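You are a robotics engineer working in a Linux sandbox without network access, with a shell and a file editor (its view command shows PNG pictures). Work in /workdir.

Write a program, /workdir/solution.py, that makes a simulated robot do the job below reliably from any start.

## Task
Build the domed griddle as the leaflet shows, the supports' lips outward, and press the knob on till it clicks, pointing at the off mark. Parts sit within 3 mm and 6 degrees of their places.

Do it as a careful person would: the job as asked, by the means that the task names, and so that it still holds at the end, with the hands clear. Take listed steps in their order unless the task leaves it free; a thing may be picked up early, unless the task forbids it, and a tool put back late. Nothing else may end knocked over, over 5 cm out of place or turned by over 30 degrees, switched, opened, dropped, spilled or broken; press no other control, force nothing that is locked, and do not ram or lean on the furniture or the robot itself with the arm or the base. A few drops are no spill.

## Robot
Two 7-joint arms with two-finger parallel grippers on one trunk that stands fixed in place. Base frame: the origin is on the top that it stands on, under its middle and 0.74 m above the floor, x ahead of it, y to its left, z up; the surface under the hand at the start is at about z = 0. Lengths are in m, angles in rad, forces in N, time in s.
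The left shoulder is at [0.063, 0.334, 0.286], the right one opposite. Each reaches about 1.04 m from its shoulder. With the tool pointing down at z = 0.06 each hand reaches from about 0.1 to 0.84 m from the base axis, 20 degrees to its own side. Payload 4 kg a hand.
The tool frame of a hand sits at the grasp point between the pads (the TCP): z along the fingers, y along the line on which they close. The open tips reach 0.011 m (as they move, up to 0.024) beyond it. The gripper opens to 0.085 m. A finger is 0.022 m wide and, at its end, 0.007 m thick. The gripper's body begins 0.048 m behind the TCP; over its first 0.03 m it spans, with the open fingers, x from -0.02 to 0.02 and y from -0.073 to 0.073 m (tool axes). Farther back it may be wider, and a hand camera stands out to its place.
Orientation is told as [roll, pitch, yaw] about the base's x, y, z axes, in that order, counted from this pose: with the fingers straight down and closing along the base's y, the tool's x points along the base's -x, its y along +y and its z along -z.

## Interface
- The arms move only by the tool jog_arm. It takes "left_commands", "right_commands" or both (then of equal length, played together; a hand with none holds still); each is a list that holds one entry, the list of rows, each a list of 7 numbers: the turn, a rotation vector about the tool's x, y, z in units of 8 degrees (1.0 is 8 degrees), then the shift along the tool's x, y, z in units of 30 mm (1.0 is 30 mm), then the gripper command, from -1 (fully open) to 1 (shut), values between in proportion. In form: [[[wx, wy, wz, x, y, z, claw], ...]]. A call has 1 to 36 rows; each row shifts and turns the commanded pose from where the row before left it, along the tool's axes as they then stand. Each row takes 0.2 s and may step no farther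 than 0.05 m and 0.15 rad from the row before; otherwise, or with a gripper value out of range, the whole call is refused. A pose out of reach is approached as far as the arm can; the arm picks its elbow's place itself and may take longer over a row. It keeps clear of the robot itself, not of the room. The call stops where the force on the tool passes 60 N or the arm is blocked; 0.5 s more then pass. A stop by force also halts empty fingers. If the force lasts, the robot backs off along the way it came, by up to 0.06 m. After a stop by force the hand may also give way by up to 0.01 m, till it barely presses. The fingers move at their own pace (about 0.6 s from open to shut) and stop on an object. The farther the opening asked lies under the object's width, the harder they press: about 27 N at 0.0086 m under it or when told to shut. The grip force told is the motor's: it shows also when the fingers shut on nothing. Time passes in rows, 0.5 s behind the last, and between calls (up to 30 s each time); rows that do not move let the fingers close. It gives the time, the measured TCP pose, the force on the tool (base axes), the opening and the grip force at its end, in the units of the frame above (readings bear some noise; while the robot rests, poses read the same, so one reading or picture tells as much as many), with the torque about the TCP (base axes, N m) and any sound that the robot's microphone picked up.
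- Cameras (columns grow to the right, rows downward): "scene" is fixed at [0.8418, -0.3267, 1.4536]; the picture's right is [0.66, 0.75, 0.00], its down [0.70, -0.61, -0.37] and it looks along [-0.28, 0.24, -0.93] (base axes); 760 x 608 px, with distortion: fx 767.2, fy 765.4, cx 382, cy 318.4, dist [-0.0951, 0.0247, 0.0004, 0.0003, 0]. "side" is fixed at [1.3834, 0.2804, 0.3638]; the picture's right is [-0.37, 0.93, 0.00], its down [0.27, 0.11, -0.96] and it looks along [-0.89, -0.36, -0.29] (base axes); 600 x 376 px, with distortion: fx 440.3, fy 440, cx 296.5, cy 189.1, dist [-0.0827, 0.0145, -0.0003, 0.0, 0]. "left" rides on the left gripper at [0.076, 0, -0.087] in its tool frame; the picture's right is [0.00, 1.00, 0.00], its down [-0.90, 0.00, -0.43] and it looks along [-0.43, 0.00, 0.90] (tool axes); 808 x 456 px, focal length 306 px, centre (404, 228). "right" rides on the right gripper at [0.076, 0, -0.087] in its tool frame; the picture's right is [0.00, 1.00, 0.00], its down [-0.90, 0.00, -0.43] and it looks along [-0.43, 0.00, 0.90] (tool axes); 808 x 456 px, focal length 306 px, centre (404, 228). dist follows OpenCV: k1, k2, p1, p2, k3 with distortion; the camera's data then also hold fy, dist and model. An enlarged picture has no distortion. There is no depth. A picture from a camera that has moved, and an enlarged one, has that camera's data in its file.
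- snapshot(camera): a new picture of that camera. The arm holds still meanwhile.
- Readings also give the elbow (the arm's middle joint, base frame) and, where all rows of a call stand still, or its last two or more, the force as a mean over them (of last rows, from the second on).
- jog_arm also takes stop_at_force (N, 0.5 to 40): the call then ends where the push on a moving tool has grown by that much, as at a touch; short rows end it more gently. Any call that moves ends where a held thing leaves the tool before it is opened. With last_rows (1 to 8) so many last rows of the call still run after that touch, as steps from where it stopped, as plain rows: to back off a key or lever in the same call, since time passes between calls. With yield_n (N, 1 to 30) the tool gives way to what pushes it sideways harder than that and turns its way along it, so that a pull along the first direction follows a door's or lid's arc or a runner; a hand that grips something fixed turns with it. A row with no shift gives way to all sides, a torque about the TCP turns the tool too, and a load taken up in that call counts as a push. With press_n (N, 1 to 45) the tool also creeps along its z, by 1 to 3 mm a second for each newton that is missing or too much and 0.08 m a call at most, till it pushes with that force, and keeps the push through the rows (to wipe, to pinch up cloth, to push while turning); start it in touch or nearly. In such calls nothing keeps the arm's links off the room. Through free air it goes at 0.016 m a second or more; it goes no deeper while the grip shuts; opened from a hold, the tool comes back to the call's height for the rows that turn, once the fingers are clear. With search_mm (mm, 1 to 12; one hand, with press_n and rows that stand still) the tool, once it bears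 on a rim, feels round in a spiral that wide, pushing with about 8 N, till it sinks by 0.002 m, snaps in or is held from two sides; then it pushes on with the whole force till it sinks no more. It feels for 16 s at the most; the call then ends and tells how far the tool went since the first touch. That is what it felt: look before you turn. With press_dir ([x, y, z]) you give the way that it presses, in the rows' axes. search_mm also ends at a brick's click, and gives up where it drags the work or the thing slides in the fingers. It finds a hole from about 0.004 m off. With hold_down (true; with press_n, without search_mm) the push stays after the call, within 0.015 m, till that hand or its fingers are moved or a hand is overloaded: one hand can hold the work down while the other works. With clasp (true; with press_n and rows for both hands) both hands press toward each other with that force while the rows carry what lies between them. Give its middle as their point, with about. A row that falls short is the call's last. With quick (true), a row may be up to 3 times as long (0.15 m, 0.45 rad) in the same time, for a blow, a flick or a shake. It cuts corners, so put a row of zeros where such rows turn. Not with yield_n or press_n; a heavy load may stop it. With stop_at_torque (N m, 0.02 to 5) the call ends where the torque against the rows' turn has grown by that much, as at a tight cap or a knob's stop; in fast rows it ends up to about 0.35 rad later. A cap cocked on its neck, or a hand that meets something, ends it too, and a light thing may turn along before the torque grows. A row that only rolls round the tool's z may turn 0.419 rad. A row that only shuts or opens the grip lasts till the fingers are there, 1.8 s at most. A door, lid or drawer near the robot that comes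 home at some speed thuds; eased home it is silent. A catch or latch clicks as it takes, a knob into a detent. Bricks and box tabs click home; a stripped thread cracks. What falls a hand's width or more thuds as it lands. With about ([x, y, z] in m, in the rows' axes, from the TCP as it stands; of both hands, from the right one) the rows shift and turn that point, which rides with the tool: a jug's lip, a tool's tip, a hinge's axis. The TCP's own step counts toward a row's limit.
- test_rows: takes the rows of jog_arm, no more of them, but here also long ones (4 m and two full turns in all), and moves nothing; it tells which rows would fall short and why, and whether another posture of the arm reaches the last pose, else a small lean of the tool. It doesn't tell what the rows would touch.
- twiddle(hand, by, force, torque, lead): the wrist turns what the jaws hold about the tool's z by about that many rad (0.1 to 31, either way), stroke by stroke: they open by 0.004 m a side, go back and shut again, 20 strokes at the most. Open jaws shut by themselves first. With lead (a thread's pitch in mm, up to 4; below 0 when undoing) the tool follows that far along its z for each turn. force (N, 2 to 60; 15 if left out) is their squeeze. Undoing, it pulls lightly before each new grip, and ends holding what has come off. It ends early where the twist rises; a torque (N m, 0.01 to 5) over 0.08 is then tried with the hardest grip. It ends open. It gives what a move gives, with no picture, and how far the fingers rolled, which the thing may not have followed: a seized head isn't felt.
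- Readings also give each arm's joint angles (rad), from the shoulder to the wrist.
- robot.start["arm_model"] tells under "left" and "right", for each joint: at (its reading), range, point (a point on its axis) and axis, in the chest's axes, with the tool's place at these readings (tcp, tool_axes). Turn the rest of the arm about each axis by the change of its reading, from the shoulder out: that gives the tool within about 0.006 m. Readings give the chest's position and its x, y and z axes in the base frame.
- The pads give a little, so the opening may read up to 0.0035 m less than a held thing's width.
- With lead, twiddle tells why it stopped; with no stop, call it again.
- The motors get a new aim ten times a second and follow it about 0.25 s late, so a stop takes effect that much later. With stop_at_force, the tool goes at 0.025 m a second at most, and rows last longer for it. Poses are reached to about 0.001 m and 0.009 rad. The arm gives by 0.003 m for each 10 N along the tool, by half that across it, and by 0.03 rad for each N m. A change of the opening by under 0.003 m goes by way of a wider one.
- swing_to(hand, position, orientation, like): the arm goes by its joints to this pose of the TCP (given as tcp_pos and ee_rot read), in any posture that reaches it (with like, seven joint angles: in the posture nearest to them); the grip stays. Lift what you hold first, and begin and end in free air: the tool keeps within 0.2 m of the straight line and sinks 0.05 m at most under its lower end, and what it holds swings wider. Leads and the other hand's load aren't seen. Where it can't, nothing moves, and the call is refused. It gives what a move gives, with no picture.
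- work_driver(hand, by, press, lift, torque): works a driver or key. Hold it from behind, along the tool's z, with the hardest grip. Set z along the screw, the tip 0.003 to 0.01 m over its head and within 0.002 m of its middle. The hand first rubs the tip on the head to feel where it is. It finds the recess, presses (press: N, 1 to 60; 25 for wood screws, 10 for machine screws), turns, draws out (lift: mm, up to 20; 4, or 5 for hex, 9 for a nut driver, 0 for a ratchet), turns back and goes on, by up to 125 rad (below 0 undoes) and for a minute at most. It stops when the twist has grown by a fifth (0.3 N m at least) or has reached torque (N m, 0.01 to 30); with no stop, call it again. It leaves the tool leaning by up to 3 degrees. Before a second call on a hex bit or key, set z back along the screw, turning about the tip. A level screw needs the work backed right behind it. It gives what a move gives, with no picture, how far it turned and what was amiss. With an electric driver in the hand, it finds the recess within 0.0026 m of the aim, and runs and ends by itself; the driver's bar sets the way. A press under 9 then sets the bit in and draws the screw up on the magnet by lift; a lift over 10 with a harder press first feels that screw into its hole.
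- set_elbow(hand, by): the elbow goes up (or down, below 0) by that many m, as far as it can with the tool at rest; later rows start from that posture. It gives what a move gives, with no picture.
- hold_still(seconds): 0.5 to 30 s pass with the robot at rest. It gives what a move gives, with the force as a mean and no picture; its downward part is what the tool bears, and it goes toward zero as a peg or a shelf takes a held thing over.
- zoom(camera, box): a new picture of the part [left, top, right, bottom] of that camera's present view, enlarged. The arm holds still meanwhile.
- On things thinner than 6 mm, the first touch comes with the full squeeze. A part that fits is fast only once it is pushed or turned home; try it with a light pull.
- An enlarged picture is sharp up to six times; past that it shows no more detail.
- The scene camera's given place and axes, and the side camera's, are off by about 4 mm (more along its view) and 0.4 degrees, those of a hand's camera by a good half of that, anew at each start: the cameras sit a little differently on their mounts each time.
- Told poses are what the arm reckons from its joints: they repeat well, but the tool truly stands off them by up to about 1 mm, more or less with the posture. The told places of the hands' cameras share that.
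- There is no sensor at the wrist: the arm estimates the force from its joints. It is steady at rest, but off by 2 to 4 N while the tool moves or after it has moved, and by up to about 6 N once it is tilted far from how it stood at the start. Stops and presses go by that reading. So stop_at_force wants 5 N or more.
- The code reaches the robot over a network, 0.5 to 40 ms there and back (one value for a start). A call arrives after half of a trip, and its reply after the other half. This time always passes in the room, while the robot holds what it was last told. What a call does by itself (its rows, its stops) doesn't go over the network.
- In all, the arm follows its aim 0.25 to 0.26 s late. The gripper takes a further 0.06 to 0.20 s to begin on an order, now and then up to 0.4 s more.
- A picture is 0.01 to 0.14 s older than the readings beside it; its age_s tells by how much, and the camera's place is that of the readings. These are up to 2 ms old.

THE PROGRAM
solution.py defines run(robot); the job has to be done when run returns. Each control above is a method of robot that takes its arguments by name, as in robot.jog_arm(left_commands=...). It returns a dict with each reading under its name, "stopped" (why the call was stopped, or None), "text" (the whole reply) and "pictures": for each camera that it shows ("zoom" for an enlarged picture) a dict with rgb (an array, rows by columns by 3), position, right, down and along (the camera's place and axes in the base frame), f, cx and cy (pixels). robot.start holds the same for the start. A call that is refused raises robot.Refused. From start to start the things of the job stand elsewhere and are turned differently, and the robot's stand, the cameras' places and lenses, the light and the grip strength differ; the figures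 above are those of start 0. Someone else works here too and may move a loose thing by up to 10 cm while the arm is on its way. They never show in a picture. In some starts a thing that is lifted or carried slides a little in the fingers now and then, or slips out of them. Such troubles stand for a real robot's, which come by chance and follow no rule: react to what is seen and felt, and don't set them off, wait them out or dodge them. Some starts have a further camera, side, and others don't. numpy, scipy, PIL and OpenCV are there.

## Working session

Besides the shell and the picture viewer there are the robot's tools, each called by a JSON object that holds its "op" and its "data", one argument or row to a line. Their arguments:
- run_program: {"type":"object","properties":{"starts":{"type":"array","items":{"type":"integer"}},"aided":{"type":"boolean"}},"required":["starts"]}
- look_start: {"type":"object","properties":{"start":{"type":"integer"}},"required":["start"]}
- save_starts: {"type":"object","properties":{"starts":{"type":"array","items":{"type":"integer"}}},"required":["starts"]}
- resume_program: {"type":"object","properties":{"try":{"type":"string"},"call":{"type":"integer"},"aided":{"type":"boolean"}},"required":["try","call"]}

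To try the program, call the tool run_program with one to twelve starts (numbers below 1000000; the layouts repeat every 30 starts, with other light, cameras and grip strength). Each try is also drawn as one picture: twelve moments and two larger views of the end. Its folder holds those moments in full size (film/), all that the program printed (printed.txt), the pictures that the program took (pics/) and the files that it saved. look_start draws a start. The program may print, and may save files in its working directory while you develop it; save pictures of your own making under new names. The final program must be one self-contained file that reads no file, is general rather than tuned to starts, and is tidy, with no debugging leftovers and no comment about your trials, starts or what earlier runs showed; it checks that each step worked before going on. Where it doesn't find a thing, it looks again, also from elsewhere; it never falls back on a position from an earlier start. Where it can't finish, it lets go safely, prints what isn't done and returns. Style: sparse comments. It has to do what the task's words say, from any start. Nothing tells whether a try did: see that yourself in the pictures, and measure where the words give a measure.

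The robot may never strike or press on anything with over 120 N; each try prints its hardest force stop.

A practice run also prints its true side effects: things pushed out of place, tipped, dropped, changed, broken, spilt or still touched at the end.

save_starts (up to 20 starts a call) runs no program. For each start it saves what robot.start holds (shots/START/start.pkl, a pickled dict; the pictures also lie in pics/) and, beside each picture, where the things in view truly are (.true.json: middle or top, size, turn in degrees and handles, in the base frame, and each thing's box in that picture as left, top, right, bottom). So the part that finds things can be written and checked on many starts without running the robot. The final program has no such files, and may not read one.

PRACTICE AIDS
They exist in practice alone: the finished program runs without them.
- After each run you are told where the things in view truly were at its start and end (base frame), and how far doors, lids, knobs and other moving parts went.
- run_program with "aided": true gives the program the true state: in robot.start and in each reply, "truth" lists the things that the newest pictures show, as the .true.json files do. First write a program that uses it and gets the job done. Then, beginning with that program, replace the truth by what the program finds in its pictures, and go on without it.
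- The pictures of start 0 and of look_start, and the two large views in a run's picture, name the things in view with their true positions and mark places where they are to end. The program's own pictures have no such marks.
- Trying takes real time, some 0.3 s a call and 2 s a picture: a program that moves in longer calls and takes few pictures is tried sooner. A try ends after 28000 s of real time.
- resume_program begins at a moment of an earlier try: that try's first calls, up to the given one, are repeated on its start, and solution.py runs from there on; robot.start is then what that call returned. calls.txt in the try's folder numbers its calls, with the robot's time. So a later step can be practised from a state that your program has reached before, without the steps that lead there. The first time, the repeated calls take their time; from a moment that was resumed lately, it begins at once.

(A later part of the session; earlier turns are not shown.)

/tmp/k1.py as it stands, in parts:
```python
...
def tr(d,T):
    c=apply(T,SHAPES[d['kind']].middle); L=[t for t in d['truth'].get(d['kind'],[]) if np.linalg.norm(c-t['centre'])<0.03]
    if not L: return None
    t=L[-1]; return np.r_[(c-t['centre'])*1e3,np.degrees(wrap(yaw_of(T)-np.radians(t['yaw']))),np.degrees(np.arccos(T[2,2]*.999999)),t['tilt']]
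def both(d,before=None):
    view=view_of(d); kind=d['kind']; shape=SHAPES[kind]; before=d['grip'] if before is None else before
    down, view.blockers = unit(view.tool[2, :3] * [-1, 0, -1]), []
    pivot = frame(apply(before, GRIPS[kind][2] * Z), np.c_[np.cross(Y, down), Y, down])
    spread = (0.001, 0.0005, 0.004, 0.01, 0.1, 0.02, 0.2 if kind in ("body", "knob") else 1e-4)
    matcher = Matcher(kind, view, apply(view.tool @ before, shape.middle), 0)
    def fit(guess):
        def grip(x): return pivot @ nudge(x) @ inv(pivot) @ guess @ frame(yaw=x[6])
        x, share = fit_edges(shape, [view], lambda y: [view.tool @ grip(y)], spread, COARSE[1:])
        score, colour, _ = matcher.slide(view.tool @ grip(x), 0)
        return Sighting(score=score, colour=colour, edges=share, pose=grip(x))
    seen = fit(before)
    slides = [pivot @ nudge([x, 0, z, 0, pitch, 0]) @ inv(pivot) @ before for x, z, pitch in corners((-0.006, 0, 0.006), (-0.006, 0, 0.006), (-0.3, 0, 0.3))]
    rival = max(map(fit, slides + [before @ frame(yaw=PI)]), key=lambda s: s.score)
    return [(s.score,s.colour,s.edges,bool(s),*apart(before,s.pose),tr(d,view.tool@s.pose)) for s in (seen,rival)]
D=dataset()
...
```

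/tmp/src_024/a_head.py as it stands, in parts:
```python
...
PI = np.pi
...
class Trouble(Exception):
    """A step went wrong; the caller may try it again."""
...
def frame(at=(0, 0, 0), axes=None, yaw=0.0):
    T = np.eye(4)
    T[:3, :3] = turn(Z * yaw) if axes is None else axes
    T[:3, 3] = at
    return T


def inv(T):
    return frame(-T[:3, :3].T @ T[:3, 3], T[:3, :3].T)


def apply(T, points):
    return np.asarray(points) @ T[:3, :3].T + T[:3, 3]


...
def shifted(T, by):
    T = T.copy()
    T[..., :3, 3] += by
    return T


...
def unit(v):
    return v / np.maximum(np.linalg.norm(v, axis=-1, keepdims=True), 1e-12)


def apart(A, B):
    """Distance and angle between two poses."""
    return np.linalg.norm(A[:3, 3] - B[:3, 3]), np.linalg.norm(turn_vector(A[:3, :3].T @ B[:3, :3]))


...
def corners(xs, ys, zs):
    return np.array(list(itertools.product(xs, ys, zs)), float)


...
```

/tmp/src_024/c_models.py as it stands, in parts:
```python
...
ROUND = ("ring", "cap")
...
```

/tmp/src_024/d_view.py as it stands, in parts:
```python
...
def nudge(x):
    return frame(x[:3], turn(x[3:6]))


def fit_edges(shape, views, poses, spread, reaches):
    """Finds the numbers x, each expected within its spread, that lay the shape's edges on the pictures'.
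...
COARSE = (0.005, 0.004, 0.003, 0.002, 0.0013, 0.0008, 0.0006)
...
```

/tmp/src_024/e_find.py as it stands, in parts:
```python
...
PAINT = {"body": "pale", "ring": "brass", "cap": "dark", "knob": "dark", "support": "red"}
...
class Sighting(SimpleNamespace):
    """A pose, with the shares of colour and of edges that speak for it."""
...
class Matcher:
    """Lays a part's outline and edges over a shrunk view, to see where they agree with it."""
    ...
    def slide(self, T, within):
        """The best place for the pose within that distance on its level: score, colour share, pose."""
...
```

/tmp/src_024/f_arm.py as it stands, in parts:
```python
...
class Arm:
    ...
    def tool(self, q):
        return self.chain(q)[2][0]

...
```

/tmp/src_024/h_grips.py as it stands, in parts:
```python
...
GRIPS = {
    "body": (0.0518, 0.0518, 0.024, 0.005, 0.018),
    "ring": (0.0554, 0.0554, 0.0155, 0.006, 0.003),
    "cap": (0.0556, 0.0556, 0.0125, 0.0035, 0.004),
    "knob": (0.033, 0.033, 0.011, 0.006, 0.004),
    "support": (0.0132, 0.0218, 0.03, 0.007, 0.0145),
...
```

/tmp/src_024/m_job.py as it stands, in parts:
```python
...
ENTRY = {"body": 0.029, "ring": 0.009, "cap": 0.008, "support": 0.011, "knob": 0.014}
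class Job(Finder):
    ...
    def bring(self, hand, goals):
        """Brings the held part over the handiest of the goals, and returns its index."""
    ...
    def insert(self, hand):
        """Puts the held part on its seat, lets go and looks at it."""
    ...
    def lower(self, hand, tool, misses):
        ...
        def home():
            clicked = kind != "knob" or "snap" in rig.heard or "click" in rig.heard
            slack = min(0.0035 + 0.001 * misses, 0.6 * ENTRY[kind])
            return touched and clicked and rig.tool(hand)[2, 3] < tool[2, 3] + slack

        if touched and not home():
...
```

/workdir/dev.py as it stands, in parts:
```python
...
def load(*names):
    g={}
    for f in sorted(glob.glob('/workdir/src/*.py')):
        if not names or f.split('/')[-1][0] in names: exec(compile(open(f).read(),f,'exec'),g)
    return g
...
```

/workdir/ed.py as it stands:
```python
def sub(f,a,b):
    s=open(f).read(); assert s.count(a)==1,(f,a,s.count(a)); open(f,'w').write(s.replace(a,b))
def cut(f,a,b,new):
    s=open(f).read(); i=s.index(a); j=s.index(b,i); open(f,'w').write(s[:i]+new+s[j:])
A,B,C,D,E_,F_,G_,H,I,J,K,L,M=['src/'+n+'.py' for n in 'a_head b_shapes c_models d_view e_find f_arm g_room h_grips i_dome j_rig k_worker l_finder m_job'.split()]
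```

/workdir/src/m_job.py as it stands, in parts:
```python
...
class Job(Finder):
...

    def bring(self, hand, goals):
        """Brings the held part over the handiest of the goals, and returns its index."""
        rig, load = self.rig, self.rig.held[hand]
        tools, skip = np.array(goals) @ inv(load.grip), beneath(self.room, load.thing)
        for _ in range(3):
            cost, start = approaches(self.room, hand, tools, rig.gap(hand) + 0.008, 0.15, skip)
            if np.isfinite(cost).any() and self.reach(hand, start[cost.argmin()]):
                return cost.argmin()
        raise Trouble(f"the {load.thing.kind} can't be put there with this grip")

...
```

```bash
cd /workdir && export OMP_NUM_THREADS=1 OPENBLAS_NUM_THREADS=1 && grep -h "HEARD" runs/02[35]_*/log.txt | sed 's/.*HEARD//' | sort | uniq -c; grep -h -B3 -A1 "HEARD.*\(snap\|click\)" runs/025_start11[01]/log.txt | cut -c1-200; python3 - <<'E'
from ed import *
cut(M,'''        spread = (0.001, 0.0005, 0.004, 0.01, 0.1, 0.02''','''    def bring(''','''        disclike, marked = kind in ("body", *ROUND), kind in ("body", "knob")
        spread = (0.001, 0.0005, 0.004, 0.01, 0.1 if disclike else 0.03, 0.02, 0.2 if marked else 1e-4)
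        matcher = Matcher(kind, view, apply(view.tool @ before, shape.middle), 0)

        def fit(guess, trust):
            def grip(x):
                return pivot @ nudge(x) @ inv(pivot) @ guess @ frame(yaw=x[6])

            x, share = fit_edges(shape, [view], lambda y: [view.tool @ grip(y)], spread, COARSE[1:])
            score, colour, _ = matcher.slide(view.tool @ grip(x), 0)
            return Sighting(score=trust * score, colour=colour, edges=share, pose=grip(x))

        # Only the wide parts show enough of themselves to tell a swing in the fingers from a slide.
        swings = corners((-0.006, 0, 0.006), (-0.006, 0, 0.006), (-0.3, 0, 0.3)) if disclike else ()
        fits = [fit(before, 1), fit(before @ frame(yaw=PI), 0.87)]
        fits += [fit(shifted(before, depth * down), 0.95) for depth in np.arange(-0.009, 0.025, 0.003)]
        fits += [fit(pivot @ nudge([x, 0, z, 0, pitch, 0]) @ inv(pivot) @ before, 0.87) for x, z, pitch in swings]
        if not any(fits):
            raise Trouble(f"the {kind} doesn't show in the fingers")
        load.grip = max(filter(None, fits), key=lambda seen: seen.score).pose
        return apart(before, load.grip)

''')
E
cat > /tmp/k4.py <<'E'
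import sys; sys.path.insert(0,'/workdir'); sys.path.insert(0,'/tmp')
from k1 import *
first={}
for i,d in enumerate(D):
    p=D[i-1]
    first[i]=not(i and p['run']==d['run'] and p['kind']==d['kind'] and d['call']-p['call']<11)
def work(a):
    i,up,pitch=a; d=D[i]; down=unit(d['tool'][2,:3]*[-1,0,-1]); b=shifted(d['grip'],-up*down)
    pv=frame(apply(b,GRIPS[d['kind']][2]*Z)); b=pv@nudge([0,0,0,0,pitch,0])@inv(pv)@b
    s,v=both(d,b); o=v if v[0]>1.15*s[0] or not s[3] else s
    view,g=fit(d,b)
    return dict(up=up,run=d['run'],call=d['call'],kind=d['kind'],e0=tr(d,d['tool']@d['grip']),old=o[6] if o[3] else None,new=None if g is None else tr(d,view.tool@g))
if __name__=='__main__':
    cv2.setNumThreads(1); rng=np.random.default_rng(1)
    J=[(i,up,p*(d['kind'] in('body','ring','cap'))) for i,d in enumerate(D) if first[i] for up,p in ((0,0),(rng.uniform(0.002,0.009),rng.choice([0,1])*rng.uniform(-.3,.3)))]
    with Pool(2) as P: R=P.map(work,J,8)
    pickle.dump(R,open('/tmp/k4.pkl','wb'))
    R=[r for r in R if r['e0'] is not None and r['e0'][5]<30]
    for kind in PAINT:
        for slid in(0,1):
            for v in('old','new'):
                Q=[r for r in R if r['kind']==kind and (r['up']>0)==slid]
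                E=np.array([[np.hypot(*e[:2]),abs(e[2]),abs(e[4]-e[5]),abs(e[3])*(kind not in ROUND)] for r in Q if (e:=r[v]) is not None])
                print(kind,slid,v,len(Q),'rej',len(Q)-len(E),'xy>3',(E[:,0]>3).sum(),'z>3.5',(E[:,1]>3.5).sum(),'pitch>5',(E[:,2]>5).sum(),'yaw>4',(E[:,3]>4).sum(),'rms',np.sqrt((E[:,:3]**2).mean(0)).round(2).tolist())
    for r in R:
        e=r['new']
        if e is None or np.hypot(*e[:2])>3 or abs(e[2])>3.5 or abs(e[4]-e[5])>5: print(r['run'],r['call'],r['kind'],round(r['up']*1e3,1),r['e0'].round(1),None if e is None else e.round(1))
E
time python3 /tmp/k4.py
```

```text
     19  snap
      5  thud
[167  268.8] measure_base [323.7 146.3   0.1] yaw-143.9 up[-0. -0.  1.] ERR[ 0.7 -0.7  2.6] dyaw0.1 tilt0 share0.73 0.2s
[168  268.8]   . jog_a 3 l[264.8 236.7  89.6] F[-1.5  0.6  1.8] g0.0324   
[168  270.7] settle [-0.1 -0.2  0. ] [ 0.28 -0.29  0.1 ] 0.0s
[169  270.7]   . jog_a 13 stop_=7 l[264.3 235.8  71.1] F[-1.  -0.2  4. ] g0.0324  STOP in row 12 (left hand): touch HEARD snap
[169  273.6] lower True [-0.6 -1.1 -0.5] 0.0s
--
[166  287.6]   . jog_a 3 l[438.5  19.3  86.2] F[-0.5 -0.1  2.1] g0.0325   
[167  288.7]   . jog_a 3 l[437.4  19.8  87.3] F[ 3.2 -1.   0.7] g0.0325   
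[167  289.8] settle [-0.6  0.5  0.5] [-0.26  0.   -0.43] 0.0s
[168  289.8]   . jog_a 14 stop_=7 l[438.5  19.3  69.4] F[ 3.8 -2.8  0.6] g0.0325  STOP in row 11 (left hand): touch HEARD snap
[168  292.6] lower True [ 0.5 -0.   0.6] 0.0s
body 0 old 71 rej 0 xy>3 1 z>3.5 0 pitch>5 0 yaw>4 1 rms [1.07, 1.17, 0.7]
body 0 new 71 rej 0 xy>3 1 z>3.5 0 pitch>5 0 yaw>4 1 rms [1.1, 1.2, 0.78]
body 1 old 71 rej 2 xy>3 3 z>3.5 3 pitch>5 5 yaw>4 2 rms [1.41, 2.59, 1.87]
body 1 new 71 rej 1 xy>3 1 z>3.5 1 pitch>5 5 yaw>4 2 rms [1.13, 1.35, 2.92]
ring 0 old 69 rej 0 xy>3 1 z>3.5 0 pitch>5 0 yaw>4 0 rms [1.15, 0.75, 1.03]
ring 0 new 69 rej 0 xy>3 1 z>3.5 0 pitch>5 0 yaw>4 0 rms [1.15, 0.75, 1.03]
ring 1 old 69 rej 0 xy>3 2 z>3.5 2 pitch>5 0 yaw>4 0 rms [1.46, 1.39, 1.24]
ring 1 new 69 rej 0 xy>3 1 z>3.5 2 pitch>5 1 yaw>4 0 rms [1.25, 1.1, 1.57]
cap 0 old 67 rej 0 xy>3 0 z>3.5 0 pitch>5 0 yaw>4 0 rms [1.07, 1.32, 0.58]
cap 0 new 67 rej 0 xy>3 0 z>3.5 0 pitch>5 0 yaw>4 0 rms [1.07, 1.32, 0.58]
cap 1 old 67 rej 0 xy>3 6 z>3.5 5 pitch>5 7 yaw>4 0 rms [1.98, 2.04, 2.95]
cap 1 new 67 rej 0 xy>3 1 z>3.5 2 pitch>5 9 yaw>4 0 rms [1.34, 1.84, 3.28]
knob 0 old 65 rej 0 xy>3 1 z>3.5 0 pitch>5 1 yaw>4 1 rms [0.97, 0.74, 2.16]
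knob 0 new 65 rej 0 xy>3 1 z>3.5 1 pitch>5 0 yaw>4 1 rms [0.96, 1.13, 0.63]
knob 1 old 65 rej 0 xy>3 3 z>3.5 4 pitch>5 2 yaw>4 2 rms [1.5, 2.21, 2.84]
knob 1 new 65 rej 0 xy>3 1 z>3.5 2 pitch>5 0 yaw>4 2 rms [1.01, 1.24, 0.61]
support 0 old 202 rej 0 xy>3 2 z>3.5 1 pitch>5 1 yaw>4 1 rms [1.19, 1.37, 1.57]
support 0 new 202 rej 0 xy>3 0 z>3.5 2 pitch>5 0 yaw>4 1 rms [1.0, 0.97, 0.6]
support 1 old 202 rej 1 xy>3 14 z>3.5 24 pitch>5 7 yaw>4 1 rms [1.69, 2.51, 3.0]
support 1 new 202 rej 0 xy>3 0 z>3.5 6 pitch>5 0 yaw>4 1 rms [1.05, 1.4, 0.59]
017_start12 22 body 5.6 [ 0.2  0.4 -0.  -0.5  0.4  1. ] [ 0.2 -1.2 -1.  -4.7 10.3  1. ]
017_start20 57 ring 7.3 [-0.3  1.3  1.5  7.4  0.3  0. ] [0.1 2.1 3.9 7.4 2.7 0. ]
018_start18 105 cap 4.4 [ -0.3  -0.   -0.1 141.7   0.2   1. ] [ -0.7  -0.2  -2.5 141.4   9.    1. ]
018_start43 81 cap 7.5 [ -0.   -1.6   0.4 158.6   0.1   1. ] [  0.1  -1.8  -2.  158.4   7.    1. ]
018_start5 93 cap 7.0 [  0.5   0.   -0.  150.3   0.2   0. ] [  0.2  -0.   -1.5 150.3   8.3   0. ]
018_start7 126 support 3.9 [ 1.9 -1.4 -0.5 -0.7  0.1  1. ] [ 1.8 -1.1  5.1 -0.6  0.4  1. ]
019_start18 199 cap 7.9 [ -0.6   0.7   0.1 123.9   0.1   1. ] [ -0.5   0.6  -1.6 124.2   9.4   1. ]
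020_start1 48 body 8.1 [-0.2  1.6  1.4 -0.5  0.1  0. ] [-0.1  2.7 -3.  -0.8 12.9  0. ]
020_start10 523 support 8.0 [ 0.4  0.1  1.3 -0.4  0.4  1. ] [-0.5  0.2  4.  -0.3  0.7  1. ]
020_start15 29 body 0.0 [-1.8  2.9  0.8 -3.1  0.2  0. ] [-2.1  3.4 -3.5 -3.5  3.7  0. ]
020_start15 29 body 7.6 [-1.8  2.9  0.8 -3.1  0.2  0. ] None
020_start15 193 cap 8.2 [  0.1   1.4   1.3 108.9   0.3   1. ] [ -0.    0.7  -1.2 109.1   8.2   1. ]
020_start19 338 body 2.9 [-1.1 -0.3  1.3 -0.2  0.3  0. ] [-1.2 -1.   0.9  1.9  5.5  0. ]
020_start24 29 body 8.4 [-0.6  0.1  0.6  0.3  0.1  0. ] [-1.2 -0.1  4.6  2.2  8.   0. ]
020_start29 46 body 5.5 [ 2.3  0.8  0.  -2.9  0.4  1. ] [-3.3 -1.1 -2.2 -1.3  5.   1. ]
020_start3 343 support 4.4 [-0.   0.2  3.5  0.1  0.5  2. ] [0.2 1.4 7.1 0.2 1.1 2. ]
020_start7 135 cap 3.1 [ -0.8  -1.1   0.9 101.2   0.3   1. ] [ -0.7  -1.    0.3 101.1   6.5   1. ]
021_start20 172 knob 0.0 [ 0.5  0.6 -0.4 -2.1  0.4  0. ] [ 0.2  0.2  6.7 -2.3  0.6  0. ]
021_start20 172 knob 4.0 [ 0.5  0.6 -0.4 -2.1  0.4  0. ] [ 0.3  0.4  4.4 -4.   0.4  0. ]
022_start3 161 support 4.7 [ 2.5  0.1 -1.3  0.3  0.1  0. ] [ 2.5  0.1 -5.2  0.3  0.1  0. ]
022_start4 65 ring 5.2 [   0.4    0.2   -0.3 -111.3    0.4    1. ] [   0.3    0.    -4.2 -111.2    9.7    1. ]
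022_start4 198 support 0.0 [-0.3  0.4  3.5  0.3  0.4  1. ] [-0.7  0.6  4.3  0.2  1.2  1. ]
022_start5 52 ring 0.0 [   4.1    1.    -0.2 -100.8    0.3    0. ] [   3.8    1.     0.4 -100.8    0.5    0. ]
022_start5 52 ring 8.2 [   4.1    1.    -0.2 -100.8    0.3    0. ] [   3.8    1.     0.4 -100.8    0.5    0. ]
023_start61 130 support 6.6 [-0.1 -0.1 22.3 -0.5  0.4  0. ] [ 0.2  0.1  3.8 -0.4  0.1  0. ]
023_start61 205 knob 0.0 [1.8 2.7 0.  0.8 0.3 0. ] [1.8 2.6 0.6 0.1 0.2 0. ]
023_start61 205 knob 7.8 [1.8 2.7 0.  0.8 0.3 0. ] [1.8 2.6 0.6 0.1 0.1 0. ]
023_start64 71 cap 8.9 [  0.1   0.2   0.8 158.2   0.1   0. ] [  0.6  -0.   -8.3 157.3  15.    0. ]
023_start65 69 body 6.2 [1.2 1.  0.1 0.1 0.3 0. ] [ 0.  -0.   0.2 -3.5 13.4  0. ]
023_start67 70 cap 4.1 [  0.1   0.4  -0.9 -51.6   0.2   1. ] [  3.3   5.5   2.2 -51.6   1.5   1. ]
023_start67 123 support 0.0 [-0.2  0.7  0.7 -0.3  0.2  0. ] [-0.3  1.  -4.2 -0.2  0.4  0. ]
023_start71 187 support 7.1 [ 1.8 -0.2  0.2 -0.1  0.3  1. ] [ 2.  -0.3  3.9 -0.1  0.1  1. ]
025_start102 77 cap 5.9 [   0.7    0.2    0.1 -103.8    0.1    0. ] [   0.4   -0.1   -2.3 -104.1    9.1    0. ]
025_start106 125 cap 3.1 [  0.6   1.   -0.9 111.    0.2   1. ] [  0.9   1.1   5.1 110.9   6.7   1. ]
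025_start113 162 knob 6.3 [-0.6  0.1  0.   0.3  0.3  0. ] [-0.4  0.3  4.6 -3.2  0.2  0. ]
real	8m17.068s
user	16m3.069s
sys	0m17.084s
```

```bash
cd /workdir && python3 - <<'E'
from ed import *
sub(M,'''            clicked = kind != "knob" or "snap" in rig.heard or "click" in rig.heard
            slack = min(0.0035 + 0.001 * misses, 0.6 * ENTRY[kind])
            return touched and clicked and rig.tool(hand)[2, 3] < tool[2, 3] + slack
''','''            if kind == "knob":
                return "snap" in rig.heard or "click" in rig.heard
            return touched and rig.tool(hand)[2, 3] < tool[2, 3] + min(0.0035 + 0.001 * misses, 0.6 * ENTRY[kind])
''')
E
diff /tmp/src_024/m_job.py src/m_job.py; grep -h -A3 "HEARD.*snap" runs/0[12]*/log.txt | grep "lower" | sed -e 's/  */ /g; s/.*lower//; s/\[ /[/; s/\] .*//' | awk '{print $1, $NF}' | sort -k2 -n | awk '{a[NR]=$0} END{print NR; for(i=1;i<=3;i++) print a[i]; for(i=NR-3;i<=NR;i++) print a[i]}'; ./build.sh dev; awk 'length>120' src/*.py | wc -l
```

```text
87c87,88
<         spread = (0.001, 0.0005, 0.004, 0.01, 0.1, 0.02, 0.2 if kind in ("body", "knob") else 1e-4)
---
>         disclike, marked = kind in ("body", *ROUND), kind in ("body", "knob")
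>         spread = (0.001, 0.0005, 0.004, 0.01, 0.1 if disclike else 0.03, 0.02, 0.2 if marked else 1e-4)
90c91
<         def fit(guess):
---
>         def fit(guess, trust):
96c97
<             return Sighting(score=score, colour=colour, edges=share, pose=grip(x))
---
>             return Sighting(score=trust * score, colour=colour, edges=share, pose=grip(x))
98,104c99,104
<         seen = fit(before)
<         slides = [pivot @ nudge([x, 0, z, 0, pitch, 0]) @ inv(pivot) @ before
<                   for x, z, pitch in corners((-0.006, 0, 0.006), (-0.006, 0, 0.006), (-0.3, 0, 0.3))]
<         rival = max(map(fit, slides + [before @ frame(yaw=PI)]), key=lambda s: s.score)
<         if rival.score > 1.15 * seen.score or not seen:
<             seen = rival
<         if not seen:
---
>         # Only the wide parts show enough of themselves to tell a swing in the fingers from a slide.
>         swings = corners((-0.006, 0, 0.006), (-0.006, 0, 0.006), (-0.3, 0, 0.3)) if disclike else ()
>         fits = [fit(before, 1), fit(before @ frame(yaw=PI), 0.87)]
>         fits += [fit(shifted(before, depth * down), 0.95) for depth in np.arange(-0.009, 0.025, 0.003)]
>         fits += [fit(pivot @ nudge([x, 0, z, 0, pitch, 0]) @ inv(pivot) @ before, 0.87) for x, z, pitch in swings]
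>         if not any(fits):
106c106
<         load.grip = seen.pose
---
>         load.grip = max(filter(None, fits), key=lambda seen: seen.score).pose
187,189c187,189
<             clicked = kind != "knob" or "snap" in rig.heard or "click" in rig.heard
<             slack = min(0.0035 + 0.001 * misses, 0.6 * ENTRY[kind])
<             return touched and clicked and rig.tool(hand)[2, 3] < tool[2, 3] + slack
---
>             if kind == "knob":
>                 return "snap" in rig.heard or "click" in rig.heard
>             return touched and rig.tool(hand)[2, 3] < tool[2, 3] + min(0.0035 + 0.001 * misses, 0.6 * ENTRY[kind])
64
True -1.6
True -0.6
True -0.5
True 1.6
True 1.7
True 1.8
True 2.
0
```

{"op": "run_program", "data": {
  "starts": [72,74,75,76,77,78,79,80,81,82,84,85],
  "aided": true
}}

```text
start 72: the program ran to its end; ended at 378 s after 234 calls; force stops 0; side effects: none; picture: runs/026_start72/film.png
truly, at the start (base frame, m): griddle base middle [0.485, -0.014, 0.034], turned 29.0 degrees; burner body middle [0.232, 0.039, 0.016], turned -30.0 degrees; flame ring middle [0.147, -0.061, 0.011], turned -117.0 degrees; burner cap middle [0.248, -0.314, 0.009], turned 104.0 degrees; dome support middle [0.328, -0.242, 0.026], turned -128.0 degrees; dome support middle [0.22, -0.185, 0.031], turned 0.0 degrees; dome support middle [0.108, -0.248, 0.026], turned -104.0 degrees; griddle dome middle [0.862, -0.022, 0.028], turned 178.0 degrees; control knob middle [0.265, -0.084, 0.011], turned -68.0 degrees; leaflet middle [0.575, -0.35, 0.133], turned -176.0 degrees
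truly, at the end (base frame, m): griddle base middle [0.485, -0.014, 0.034], turned 29.0 degrees; burner body middle [0.48, 0.009, 0.04], turned 30.0 degrees; flame ring middle [0.474, 0.005, 0.059], turned -118.0 degrees; burner cap middle [0.474, 0.005, 0.072], turned 148.0 degrees; dome support middle [0.425, -0.078, 0.067], turned -121.0 degrees; dome support middle [0.572, 0.004, 0.067], turned -1.0 degrees; dome support middle [0.426, 0.091, 0.067], turned 119.0 degrees; griddle dome middle [0.475, 0.006, 0.11], turned -151.0 degrees; control knob middle [0.537, -0.106, 0.052], turned 29.0 degrees; leaflet middle [0.575, -0.35, 0.133], turned -176.0 degrees
The griddle is built.
calls 234 clock 377.8

start 74: the program ran to its end; ended at 441 s after 251 calls; force stops 0; side effects: none; picture: runs/026_start74/film.png
truly, at the start (base frame, m): griddle base middle [0.468, 0.012, 0.034], turned -17.0 degrees; burner body middle [0.218, -0.011, 0.016], turned 15.0 degrees; flame ring middle [0.221, 0.112, 0.011], turned -179.0 degrees; burner cap middle [0.187, -0.099, 0.009], turned 100.0 degrees; dome support middle [0.354, -0.211, 0.026], turned -141.0 degrees; dome support middle [0.315, -0.343, 0.026], turned 118.0 degrees; dome support middle [0.242, -0.272, 0.026], turned -164.0 degrees; griddle dome middle [0.801, 0.046, 0.028], turned 166.0 degrees; control knob middle [0.263, -0.121, 0.011], turned 143.0 degrees; leaflet middle [0.561, -0.351, 0.133], turned 178.0 degrees
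truly, at the end (base frame, m): griddle base middle [0.468, 0.012, 0.034], turned -17.0 degrees; burner body middle [0.481, 0.031, 0.04], turned -16.0 degrees; flame ring middle [0.475, 0.033, 0.059], turned 151.0 degrees; burner cap middle [0.474, 0.032, 0.072], turned 172.0 degrees; dome support middle [0.38, 0.012, 0.067], turned -168.0 degrees; dome support middle [0.504, 0.127, 0.067], turned 72.0 degrees; dome support middle [0.54, -0.038, 0.067], turned -48.0 degrees; griddle dome middle [0.474, 0.033, 0.11], turned 162.0 degrees; control knob middle [0.437, -0.089, 0.052], turned -17.0 degrees; leaflet middle [0.561, -0.351, 0.133], turned 178.0 degrees
The griddle is built.
calls 251 clock 440.5

start 75: the program ran to its end; ended at 365 s after 232 calls; force stops 0; side effects: none; picture: runs/026_start75/film.png
truly, at the start (base frame, m): griddle base middle [0.367, 0.216, 0.034], turned -84.0 degrees; burner body middle [0.241, 0.024, 0.016], turned -29.0 degrees; flame ring middle [0.655, -0.134, 0.011], turned -77.0 degrees; burner cap middle [0.36, -0.008, 0.009], turned -100.0 degrees; dome support middle [0.552, -0.028, 0.026], turned -19.0 degrees; dome support middle [0.426, 0.035, 0.026], turned -166.0 degrees; dome support middle [0.406, -0.215, 0.026], turned -23.0 degrees; griddle dome middle [0.331, 0.504, 0.028], turned 0.0 degrees; control knob middle [0.401, -0.151, 0.011], turned 101.0 degrees; leaflet middle [0.664, 0.249, 0.133], turned -88.0 degrees
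truly, at the end (base frame, m): griddle base middle [0.367, 0.216, 0.034], turned -84.0 degrees; burner body middle [0.39, 0.212, 0.04], turned -85.0 degrees; flame ring middle [0.39, 0.22, 0.059], turned -13.0 degrees; burner cap middle [0.39, 0.22, 0.072], turned -78.0 degrees; dome support middle [0.333, 0.298, 0.067], turned 126.0 degrees; dome support middle [0.35, 0.13, 0.067], turned -114.0 degrees; dome support middle [0.487, 0.229, 0.067], turned 6.0 degrees; griddle dome middle [0.389, 0.218, 0.11], turned 96.0 degrees; control knob middle [0.262, 0.206, 0.052], turned -84.0 degrees; leaflet middle [0.664, 0.249, 0.133], turned -88.0 degrees
The griddle is built.
calls 232 clock 365.2

start 76: the program ran to its end; ended at 344 s after 209 calls; force stops 0; side effects: none; picture: runs/026_start76/film.png
truly, at the start (base frame, m): griddle base middle [0.505, -0.06, 0.034], turned 23.0 degrees; burner body middle [0.167, 0.02, 0.016], turned 90.0 degrees; flame ring middle [0.015, -0.131, 0.011], turned -14.0 degrees; burner cap middle [0.28, 0.065, 0.009], turned -115.0 degrees; dome support middle [0.307, -0.136, 0.026], turned 1.0 degrees; dome support middle [0.288, -0.077, 0.026], turned -34.0 degrees; dome support middle [0.231, -0.268, 0.026], turned 138.0 degrees; griddle dome middle [0.814, -0.062, 0.028], turned 93.0 degrees; control knob middle [0.208, -0.06, 0.011], turned 161.0 degrees; leaflet middle [0.495, -0.359, 0.133], turned 180.0 degrees
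truly, at the end (base frame, m): griddle base middle [0.505, -0.06, 0.034], turned 23.0 degrees; burner body middle [0.503, -0.037, 0.04], turned 23.0 degrees; flame ring middle [0.497, -0.04, 0.059], turned 23.0 degrees; burner cap middle [0.497, -0.04, 0.072], turned -93.0 degrees; dome support middle [0.592, -0.052, 0.067], turned -7.0 degrees; dome support middle [0.438, -0.117, 0.067], turned -127.0 degrees; dome support middle [0.459, 0.05, 0.067], turned 113.0 degrees; griddle dome middle [0.497, -0.04, 0.11], turned 22.0 degrees; control knob middle [0.546, -0.157, 0.052], turned 23.0 degrees; leaflet middle [0.495, -0.359, 0.133], turned 180.0 degrees
The griddle is built.
calls 209 clock 344.1

start 77: the program ran to its end; ended at 491 s after 292 calls; force stops 0; side effects: none; picture: runs/026_start77/film.png
truly, at the start (base frame, m): griddle base middle [0.438, 0.095, 0.034], turned 15.0 degrees; burner body middle [0.206, 0.084, 0.016], turned 16.0 degrees; flame ring middle [0.118, 0.025, 0.011], turned 81.0 degrees; burner cap middle [0.078, -0.147, 0.009], turned 37.0 degrees; dome support middle [0.261, -0.112, 0.026], turned -45.0 degrees; dome support middle [0.22, -0.185, 0.031], turned 0.0 degrees; dome support middle [0.228, -0.233, 0.026], turned 72.0 degrees; griddle dome middle [0.887, -0.102, 0.028], turned -75.0 degrees; control knob middle [0.197, -0.006, 0.011], turned -103.0 degrees; leaflet middle [0.494, -0.361, 0.133], turned 178.0 degrees
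truly, at the end (base frame, m): griddle base middle [0.438, 0.095, 0.034], turned 15.0 degrees; burner body middle [0.438, 0.118, 0.04], turned 14.0 degrees; flame ring middle [0.431, 0.117, 0.059], turned 37.0 degrees; burner cap middle [0.432, 0.117, 0.072], turned 111.0 degrees; dome support middle [0.525, 0.092, 0.067], turned -15.0 degrees; dome support middle [0.363, 0.048, 0.067], turned -135.0 degrees; dome support middle [0.407, 0.211, 0.067], turned 105.0 degrees; griddle dome middle [0.432, 0.116, 0.11], turned 15.0 degrees; control knob middle [0.465, -0.007, 0.052], turned 16.0 degrees
Trouble: the support slipped out of the fingers
Trouble: the support slipped out of the fingers
Trouble: the dome has moved
The griddle is built.
calls 292 clock 490.7

start 78: the program ran to its end; ended at 334 s after 201 calls; force stops 0; side effects: none; picture: runs/026_start78/film.png
truly, at the start (base frame, m): griddle base middle [0.336, 0.145, 0.034], turned -133.0 degrees; burner body middle [0.153, 0.078, 0.016], turned -132.0 degrees; flame ring middle [0.238, -0.202, 0.011], turned -31.0 degrees; burner cap middle [0.077, -0.153, 0.009], turned -137.0 degrees; dome support middle [0.191, -0.005, 0.026], turned 55.0 degrees; dome support middle [0.125, -0.009, 0.026], turned -163.0 degrees; dome support middle [0.19, -0.281, 0.026], turned 82.0 degrees; griddle dome middle [0.587, 0.371, 0.028], turned 60.0 degrees; control knob middle [0.059, 0.095, 0.011], turned 157.0 degrees; leaflet middle [0.552, -0.024, 0.133], turned -137.0 degrees
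truly, at the end (base frame, m): griddle base middle [0.336, 0.145, 0.034], turned -133.0 degrees; burner body middle [0.348, 0.124, 0.04], turned -133.0 degrees; flame ring middle [0.353, 0.129, 0.059], turned -29.0 degrees; burner cap middle [0.353, 0.129, 0.072], turned -134.0 degrees; dome support middle [0.374, 0.224, 0.067], turned 78.0 degrees; dome support middle [0.261, 0.1, 0.067], turned -163.0 degrees; dome support middle [0.425, 0.064, 0.067], turned -42.0 degrees; griddle dome middle [0.353, 0.13, 0.11], turned 48.0 degrees; control knob middle [0.259, 0.216, 0.052], turned -133.0 degrees; leaflet middle [0.552, -0.024, 0.133], turned -137.0 degrees
The griddle is built.
calls 201 clock 333.7

start 79: the program ran to its end; ended at 372 s after 223 calls; force stops 0; side effects: none; picture: runs/026_start79/film.png
truly, at the start (base frame, m): griddle base middle [0.41, 0.213, 0.034], turned -92.0 degrees; burner body middle [0.16, 0.092, 0.016], turned 3.0 degrees; flame ring middle [0.293, -0.176, 0.011], turned -50.0 degrees; burner cap middle [0.327, 0.0, 0.009], turned 135.0 degrees; dome support middle [0.42, -0.042, 0.026], turned 117.0 degrees; dome support middle [0.411, -0.08, 0.011], turned -164.0 degrees; dome support middle [0.374, -0.198, 0.026], turned -134.0 degrees; griddle dome middle [0.385, 0.493, 0.028], turned -159.0 degrees; control knob middle [0.375, -0.138, 0.011], turned -82.0 degrees; leaflet middle [0.664, 0.2, 0.133], turned -90.0 degrees
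truly, at the end (base frame, m): griddle base middle [0.41, 0.213, 0.034], turned -92.0 degrees; burner body middle [0.432, 0.205, 0.04], turned -93.0 degrees; flame ring middle [0.433, 0.212, 0.059], turned -9.0 degrees; burner cap middle [0.433, 0.211, 0.072], turned 177.0 degrees; dome support middle [0.388, 0.297, 0.067], turned 118.0 degrees; dome support middle [0.381, 0.129, 0.067], turned -122.0 degrees; dome support middle [0.53, 0.208, 0.067], turned -2.0 degrees; griddle dome middle [0.433, 0.213, 0.11], turned -92.0 degrees; control knob middle [0.305, 0.217, 0.052], turned -92.0 degrees; leaflet middle [0.664, 0.2, 0.133], turned -90.0 degrees
Trouble: the knob isn't gripped
Trouble: the knob isn't where it was
The griddle is built.
calls 223 clock 371.4

start 80: the program ran to its end; ended at 334 s after 202 calls; force stops 0; side effects: none; picture: runs/026_start80/film.png
truly, at the start (base frame, m): griddle base middle [0.323, 0.147, 0.034], turned -144.0 degrees; burner body middle [0.025, 0.114, 0.016], turned -156.0 degrees; flame ring middle [0.084, -0.118, 0.011], turned -10.0 degrees; burner cap middle [0.264, -0.256, 0.009], turned 131.0 degrees; dome support middle [0.325, -0.088, 0.026], turned 112.0 degrees; dome support middle [0.278, -0.128, 0.026], turned 141.0 degrees; dome support middle [0.196, -0.207, 0.026], turned -15.0 degrees; griddle dome middle [0.414, 0.43, 0.028], turned 131.0 degrees; control knob middle [0.106, 0.051, 0.011], turned 167.0 degrees; leaflet middle [0.537, -0.062, 0.133], turned -135.0 degrees
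truly, at the end (base frame, m): griddle base middle [0.323, 0.147, 0.034], turned -144.0 degrees; burner body middle [0.33, 0.124, 0.04], turned -143.0 degrees; flame ring middle [0.336, 0.128, 0.059], turned 23.0 degrees; burner cap middle [0.336, 0.128, 0.072], turned 108.0 degrees; dome support middle [0.376, 0.218, 0.067], turned 66.0 degrees; dome support middle [0.394, 0.05, 0.067], turned -54.0 degrees; dome support middle [0.24, 0.118, 0.067], turned -174.0 degrees; griddle dome middle [0.336, 0.129, 0.11], turned -143.0 degrees; control knob middle [0.261, 0.232, 0.052], turned -143.0 degrees; leaflet middle [0.537, -0.062, 0.133], turned -135.0 degrees
The griddle is built.
calls 202 clock 333.9

start 81: the program ran to its end; ended at 519 s after 298 calls; force stops 0; side effects: none; picture: runs/026_start81/film.png
truly, at the start (base frame, m): griddle base middle [0.544, 0.012, 0.034], turned -94.0 degrees; burner body middle [0.317, 0.071, 0.016], turned -138.0 degrees; flame ring middle [0.2, 0.047, 0.011], turned 53.0 degrees; burner cap middle [0.056, -0.104, 0.009], turned 135.0 degrees; dome support middle [0.261, -0.289, 0.026], turned 25.0 degrees; dome support middle [0.22, -0.185, 0.031], turned 0.0 degrees; dome support middle [0.188, -0.293, 0.026], turned -48.0 degrees; griddle dome middle [0.863, 0.03, 0.028], turned 64.0 degrees; control knob middle [0.223, -0.068, 0.011], turned 25.0 degrees; leaflet middle [0.599, -0.286, 0.133], turned -176.0 degrees
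truly, at the end (base frame, m): griddle base middle [0.544, 0.012, 0.034], turned -94.0 degrees; burner body middle [0.566, 0.003, 0.04], turned -94.0 degrees; flame ring middle [0.566, 0.01, 0.059], turned -11.0 degrees; burner cap middle [0.566, 0.01, 0.072], turned -123.0 degrees; dome support middle [0.663, 0.003, 0.067], turned -5.0 degrees; dome support middle [0.524, 0.098, 0.067], turned 116.0 degrees; dome support middle [0.512, -0.071, 0.067], turned -125.0 degrees; griddle dome middle [0.565, 0.011, 0.11], turned 85.0 degrees; control knob middle [0.438, 0.019, 0.052], turned -95.0 degrees; leaflet middle [0.599, -0.286, 0.133], turned -176.0 degrees
Trouble: the support doesn't show clearly
Trouble: the support slipped out of the fingers
Trouble: the support slipped out of the fingers
The griddle is built.
calls 298 clock 518.9

start 82: the program ran to its end; ended at 417 s after 239 calls; force stops 0; side effects: none; picture: runs/026_start82/film.png
truly, at the start (base frame, m): griddle base middle [0.353, 0.18, 0.034], turned -78.0 degrees; burner body middle [0.184, -0.049, 0.016], turned -37.0 degrees; flame ring middle [0.251, -0.176, 0.011], turned -158.0 degrees; burner cap middle [0.348, -0.14, 0.009], turned -59.0 degrees; dome support middle [0.457, -0.042, 0.026], turned 58.0 degrees; dome support middle [0.57, -0.076, 0.026], turned 1.0 degrees; dome support middle [0.524, -0.192, 0.026], turned 30.0 degrees; griddle dome middle [0.3, 0.561, 0.028], turned 34.0 degrees; control knob middle [0.407, -0.026, 0.011], turned 152.0 degrees; leaflet middle [0.659, 0.208, 0.133], turned -93.0 degrees
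truly, at the end (base frame, m): griddle base middle [0.353, 0.18, 0.034], turned -78.0 degrees; burner body middle [0.376, 0.178, 0.04], turned -78.0 degrees; flame ring middle [0.375, 0.185, 0.059], turned 137.0 degrees; burner cap middle [0.375, 0.186, 0.072], turned -64.0 degrees; dome support middle [0.344, 0.093, 0.067], turned -109.0 degrees; dome support middle [0.31, 0.258, 0.067], turned 132.0 degrees; dome support middle [0.47, 0.204, 0.067], turned 12.0 degrees; griddle dome middle [0.375, 0.185, 0.11], turned 102.0 degrees; control knob middle [0.249, 0.159, 0.052], turned -78.0 degrees; leaflet middle [0.659, 0.208, 0.133], turned -93.0 degrees
Trouble: the body isn't gripped
Trouble: the body isn't where it was
The griddle is built.
calls 239 clock 417.3

start 84: the simulator could not run this start; take another

start 85: the program ran to its end; ended at 480 s after 249 calls; force stops 0; side effects: none; picture: runs/026_start85/film.png
truly, at the start (base frame, m): griddle base middle [0.513, 0.031, 0.034], turned 92.0 degrees; burner body middle [0.245, 0.009, 0.016], turned -103.0 degrees; flame ring middle [0.066, -0.229, 0.011], turned -79.0 degrees; burner cap middle [0.372, -0.138, 0.009], turned 88.0 degrees; dome support middle [0.28, -0.185, 0.031], turned -180.0 degrees; dome support middle [0.307, -0.128, 0.026], turned 126.0 degrees; dome support middle [0.086, -0.145, 0.026], turned -107.0 degrees; griddle dome middle [0.851, 0.073, 0.028], turned -39.0 degrees; control knob middle [0.248, -0.083, 0.011], turned 177.0 degrees; leaflet middle [0.577, -0.328, 0.133], turned 177.0 degrees
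truly, at the end (base frame, m): griddle base middle [0.513, 0.031, 0.034], turned 92.0 degrees; burner body middle [0.49, 0.037, 0.04], turned 93.0 degrees; flame ring middle [0.49, 0.03, 0.059], turned -106.0 degrees; burner cap middle [0.489, 0.03, 0.072], turned 120.0 degrees; dome support middle [0.394, 0.026, 0.067], turned -178.0 degrees; dome support middle [0.536, 0.116, 0.067], turned 62.0 degrees; dome support middle [0.542, -0.052, 0.067], turned -58.0 degrees; griddle dome middle [0.491, 0.03, 0.11], turned -88.0 degrees; control knob middle [0.618, 0.035, 0.052], turned 93.0 degrees; leaflet middle [0.577, -0.328, 0.133], turned 177.0 degrees
Trouble: the body isn't gripped
Trouble: the body isn't where it was
The griddle is built.
calls 249 clock 479.6
```

```bash
cd /workdir && grep -H "lower False\|> check\|sits.* False\|!\|REFUSED\|> set_down\|route.*None" runs/026_*/log.txt | sed -e 's/  */ /g; s/runs.026_start//; s/.log.txt//' | cut -c1-170; echo; grep -H "in_hand" runs/026_*/log.txt | sed -e 's/  */ /g' | awk '{for(i=1;i<=NF;i++) if($i=="change"){d=$(i+1)+0; a=$(i+2)+0}; if(d>2.5||a>4) print}' | sed 's/runs.//; s/.log.txt//' | cut -c1-150
```

```text
72:[147 241.0] sits support False off [-0. 1.1 0. ] yaw179.7 up[0. 0. 1.] col0.81 edg0.82 ERR[-1. -1.1 -0.3] dyaw179.7 tilt0 0.2s
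72:[147 241.0] > check support
72:[178 284.4] sits support False off [0. 0. 0.] yaw0.0 up[ 0. -0. 1.] col0.00 edg0.00 ERR[-0.5 0.4 0.1] dyaw0.1 tilt0 0.2s
72:[180 284.4] sits knob False off [0. 0. 0.] yaw-180.0 up[ 0. -0. 1.] col0.00 edg0.00 ERR[ 0. -0.3 -0.3] dyaw-179.9 tilt0 0.2s
72:[180 284.4] > check support
72:[183 287.7] > check knob
74:[157 283.3] lower False [ 0.1 0.4 18.6] 0.0s
74:[195 341.4] sits support False off [ 0.5 -0.9 -0. ] yaw179.6 up[0. 0. 1.] col-0.08 edg0.93 ERR[ 1.2 0.7 -0.2] dyaw-179.6 tilt0 0.2s
74:[196 341.4] > check support
74:[219 376.6] sits support False off [0. 0. 0.] yaw-0.0 up[-0. 0. 1.] col0.00 edg0.00 ERR[ 0.6 -0.2 -0.3] dyaw0.7 tilt0 0.2s
74:[220 376.6] > check support
75:[118 193.5] lower False [ 0. -0.9 18.2] 0.0s
75:[201 319.4] sits support False off [0. 0.6 0. ] yaw180.0 up[0.02 0. 1. ] col0.66 edg0.67 ERR[ 0.5 0.3 -0.4] dyaw179.6 tilt0 0.2s
75:[203 319.4] > check support
76:[175 287.4] sits support False off [0. 0. 0.] yaw-0.0 up[0. 0. 1.] col0.00 edg0.00 ERR[-0.4 -0.6 0. ] dyaw-0.3 tilt0 0.1s
76:[176 287.4] sits knob False off [0.7 9.9 0. ] yaw14.9 up[-0. 0. 1.] col-0.00 edg0.27 ERR[-2.8 7.9 -0.1] dyaw14.7 tilt0 0.2s
76:[176 287.4] > check support
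76:[179 290.8] > check knob
77:[113 194.4] ! fit_part the support slipped out of the fingers
77:[146 243.1] > set_down left
77:[171 292.9] > set_down left
77:[174 299.2] ! set_down the support slipped out of the fingers
77:[174 299.2] ! fit_part the support slipped out of the fingers
77:[257 431.2] ! fit_dome the dome has moved
79:[154 265.9] ! take the knob isn't gripped
79:[154 265.9] ! fit_part the knob isn't gripped
79:[162 284.7] ! study the knob isn't where it was
79:[162 284.7] ! fit_part the knob isn't where it was
79:[189 320.8] sits support False off [0. 0. 0.] yaw-0.0 up[ 0. -0. 1.] col0.00 edg0.00 ERR[-0.5 1. 0. ] dyaw-0.4 tilt0 0.2s
79:[190 320.8] sits knob False off [0. 0. 0.] yaw160.0 up[ 0. -0. 1.] col0.00 edg0.00 ERR[-0.8 -0. -0.3] dyaw159.6 tilt0 0.2s
79:[190 320.8] > check support
79:[193 323.8] > check knob
81:[ 95 180.5] ! take the support doesn't show clearly
81:[ 95 180.5] ! fit_part the support doesn't show clearly
81:[107 203.8] ! take the support slipped out of the fingers
81:[107 203.8] ! fit_part the support slipped out of the fingers
81:[181 337.3] > set_down left
81:[184 349.7] ! set_down the support slipped out of the fingers
81:[184 349.7] ! fit_part the support slipped out of the fingers
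81:[207 381.5] lower False [-0.4 -0.1 15.2] 0.0s
81:[244 432.4] sits support False off [0. 0. 0.] yaw-0.0 up[-0. 0. 1.] col0.00 edg0.00 ERR[-0.4 -0.9 0.2] dyaw-0.1 tilt0 0.1s
81:[246 432.4] > check support
82:[ 25 62.9] ! take the body isn't gripped
82:[ 25 62.9] ! fit_part the body isn't gripped
82:[ 33 82.5] ! study the body isn't where it was
82:[ 33 82.5] ! fit_part the body isn't where it was
82:[210 365.1] sits knob False off [-1.5 -1.6 0. ] yaw-9.6 up[-0. -0. 1.] col0.49 edg0.43 ERR[-1.8 0.5 -0.5] dyaw-9.9 tilt0 0.2s
82:[210 365.1] > check knob
85:[ 26 92.7] ! take the body isn't gripped
85:[ 26 92.7] ! fit_part the body isn't gripped
85:[ 34 113.8] ! study the body isn't where it was
85:[ 34 113.8] ! fit_part the body isn't where it was
85:[217 428.9] sits support False off [0. 0. 0.] yaw0.0 up[-0. 0. 1.] col0.00 edg0.00 ERR[-0.6 -0.2 -0.6] dyaw0.1 tilt0 0.2s
85:[220 428.9] > check support

026_start77:[194 326.1] in_hand support change 3.6mm 0.7deg ERR[-0.8 0.9 1.2] dyaw-0.0 tilt1 0.2s
```

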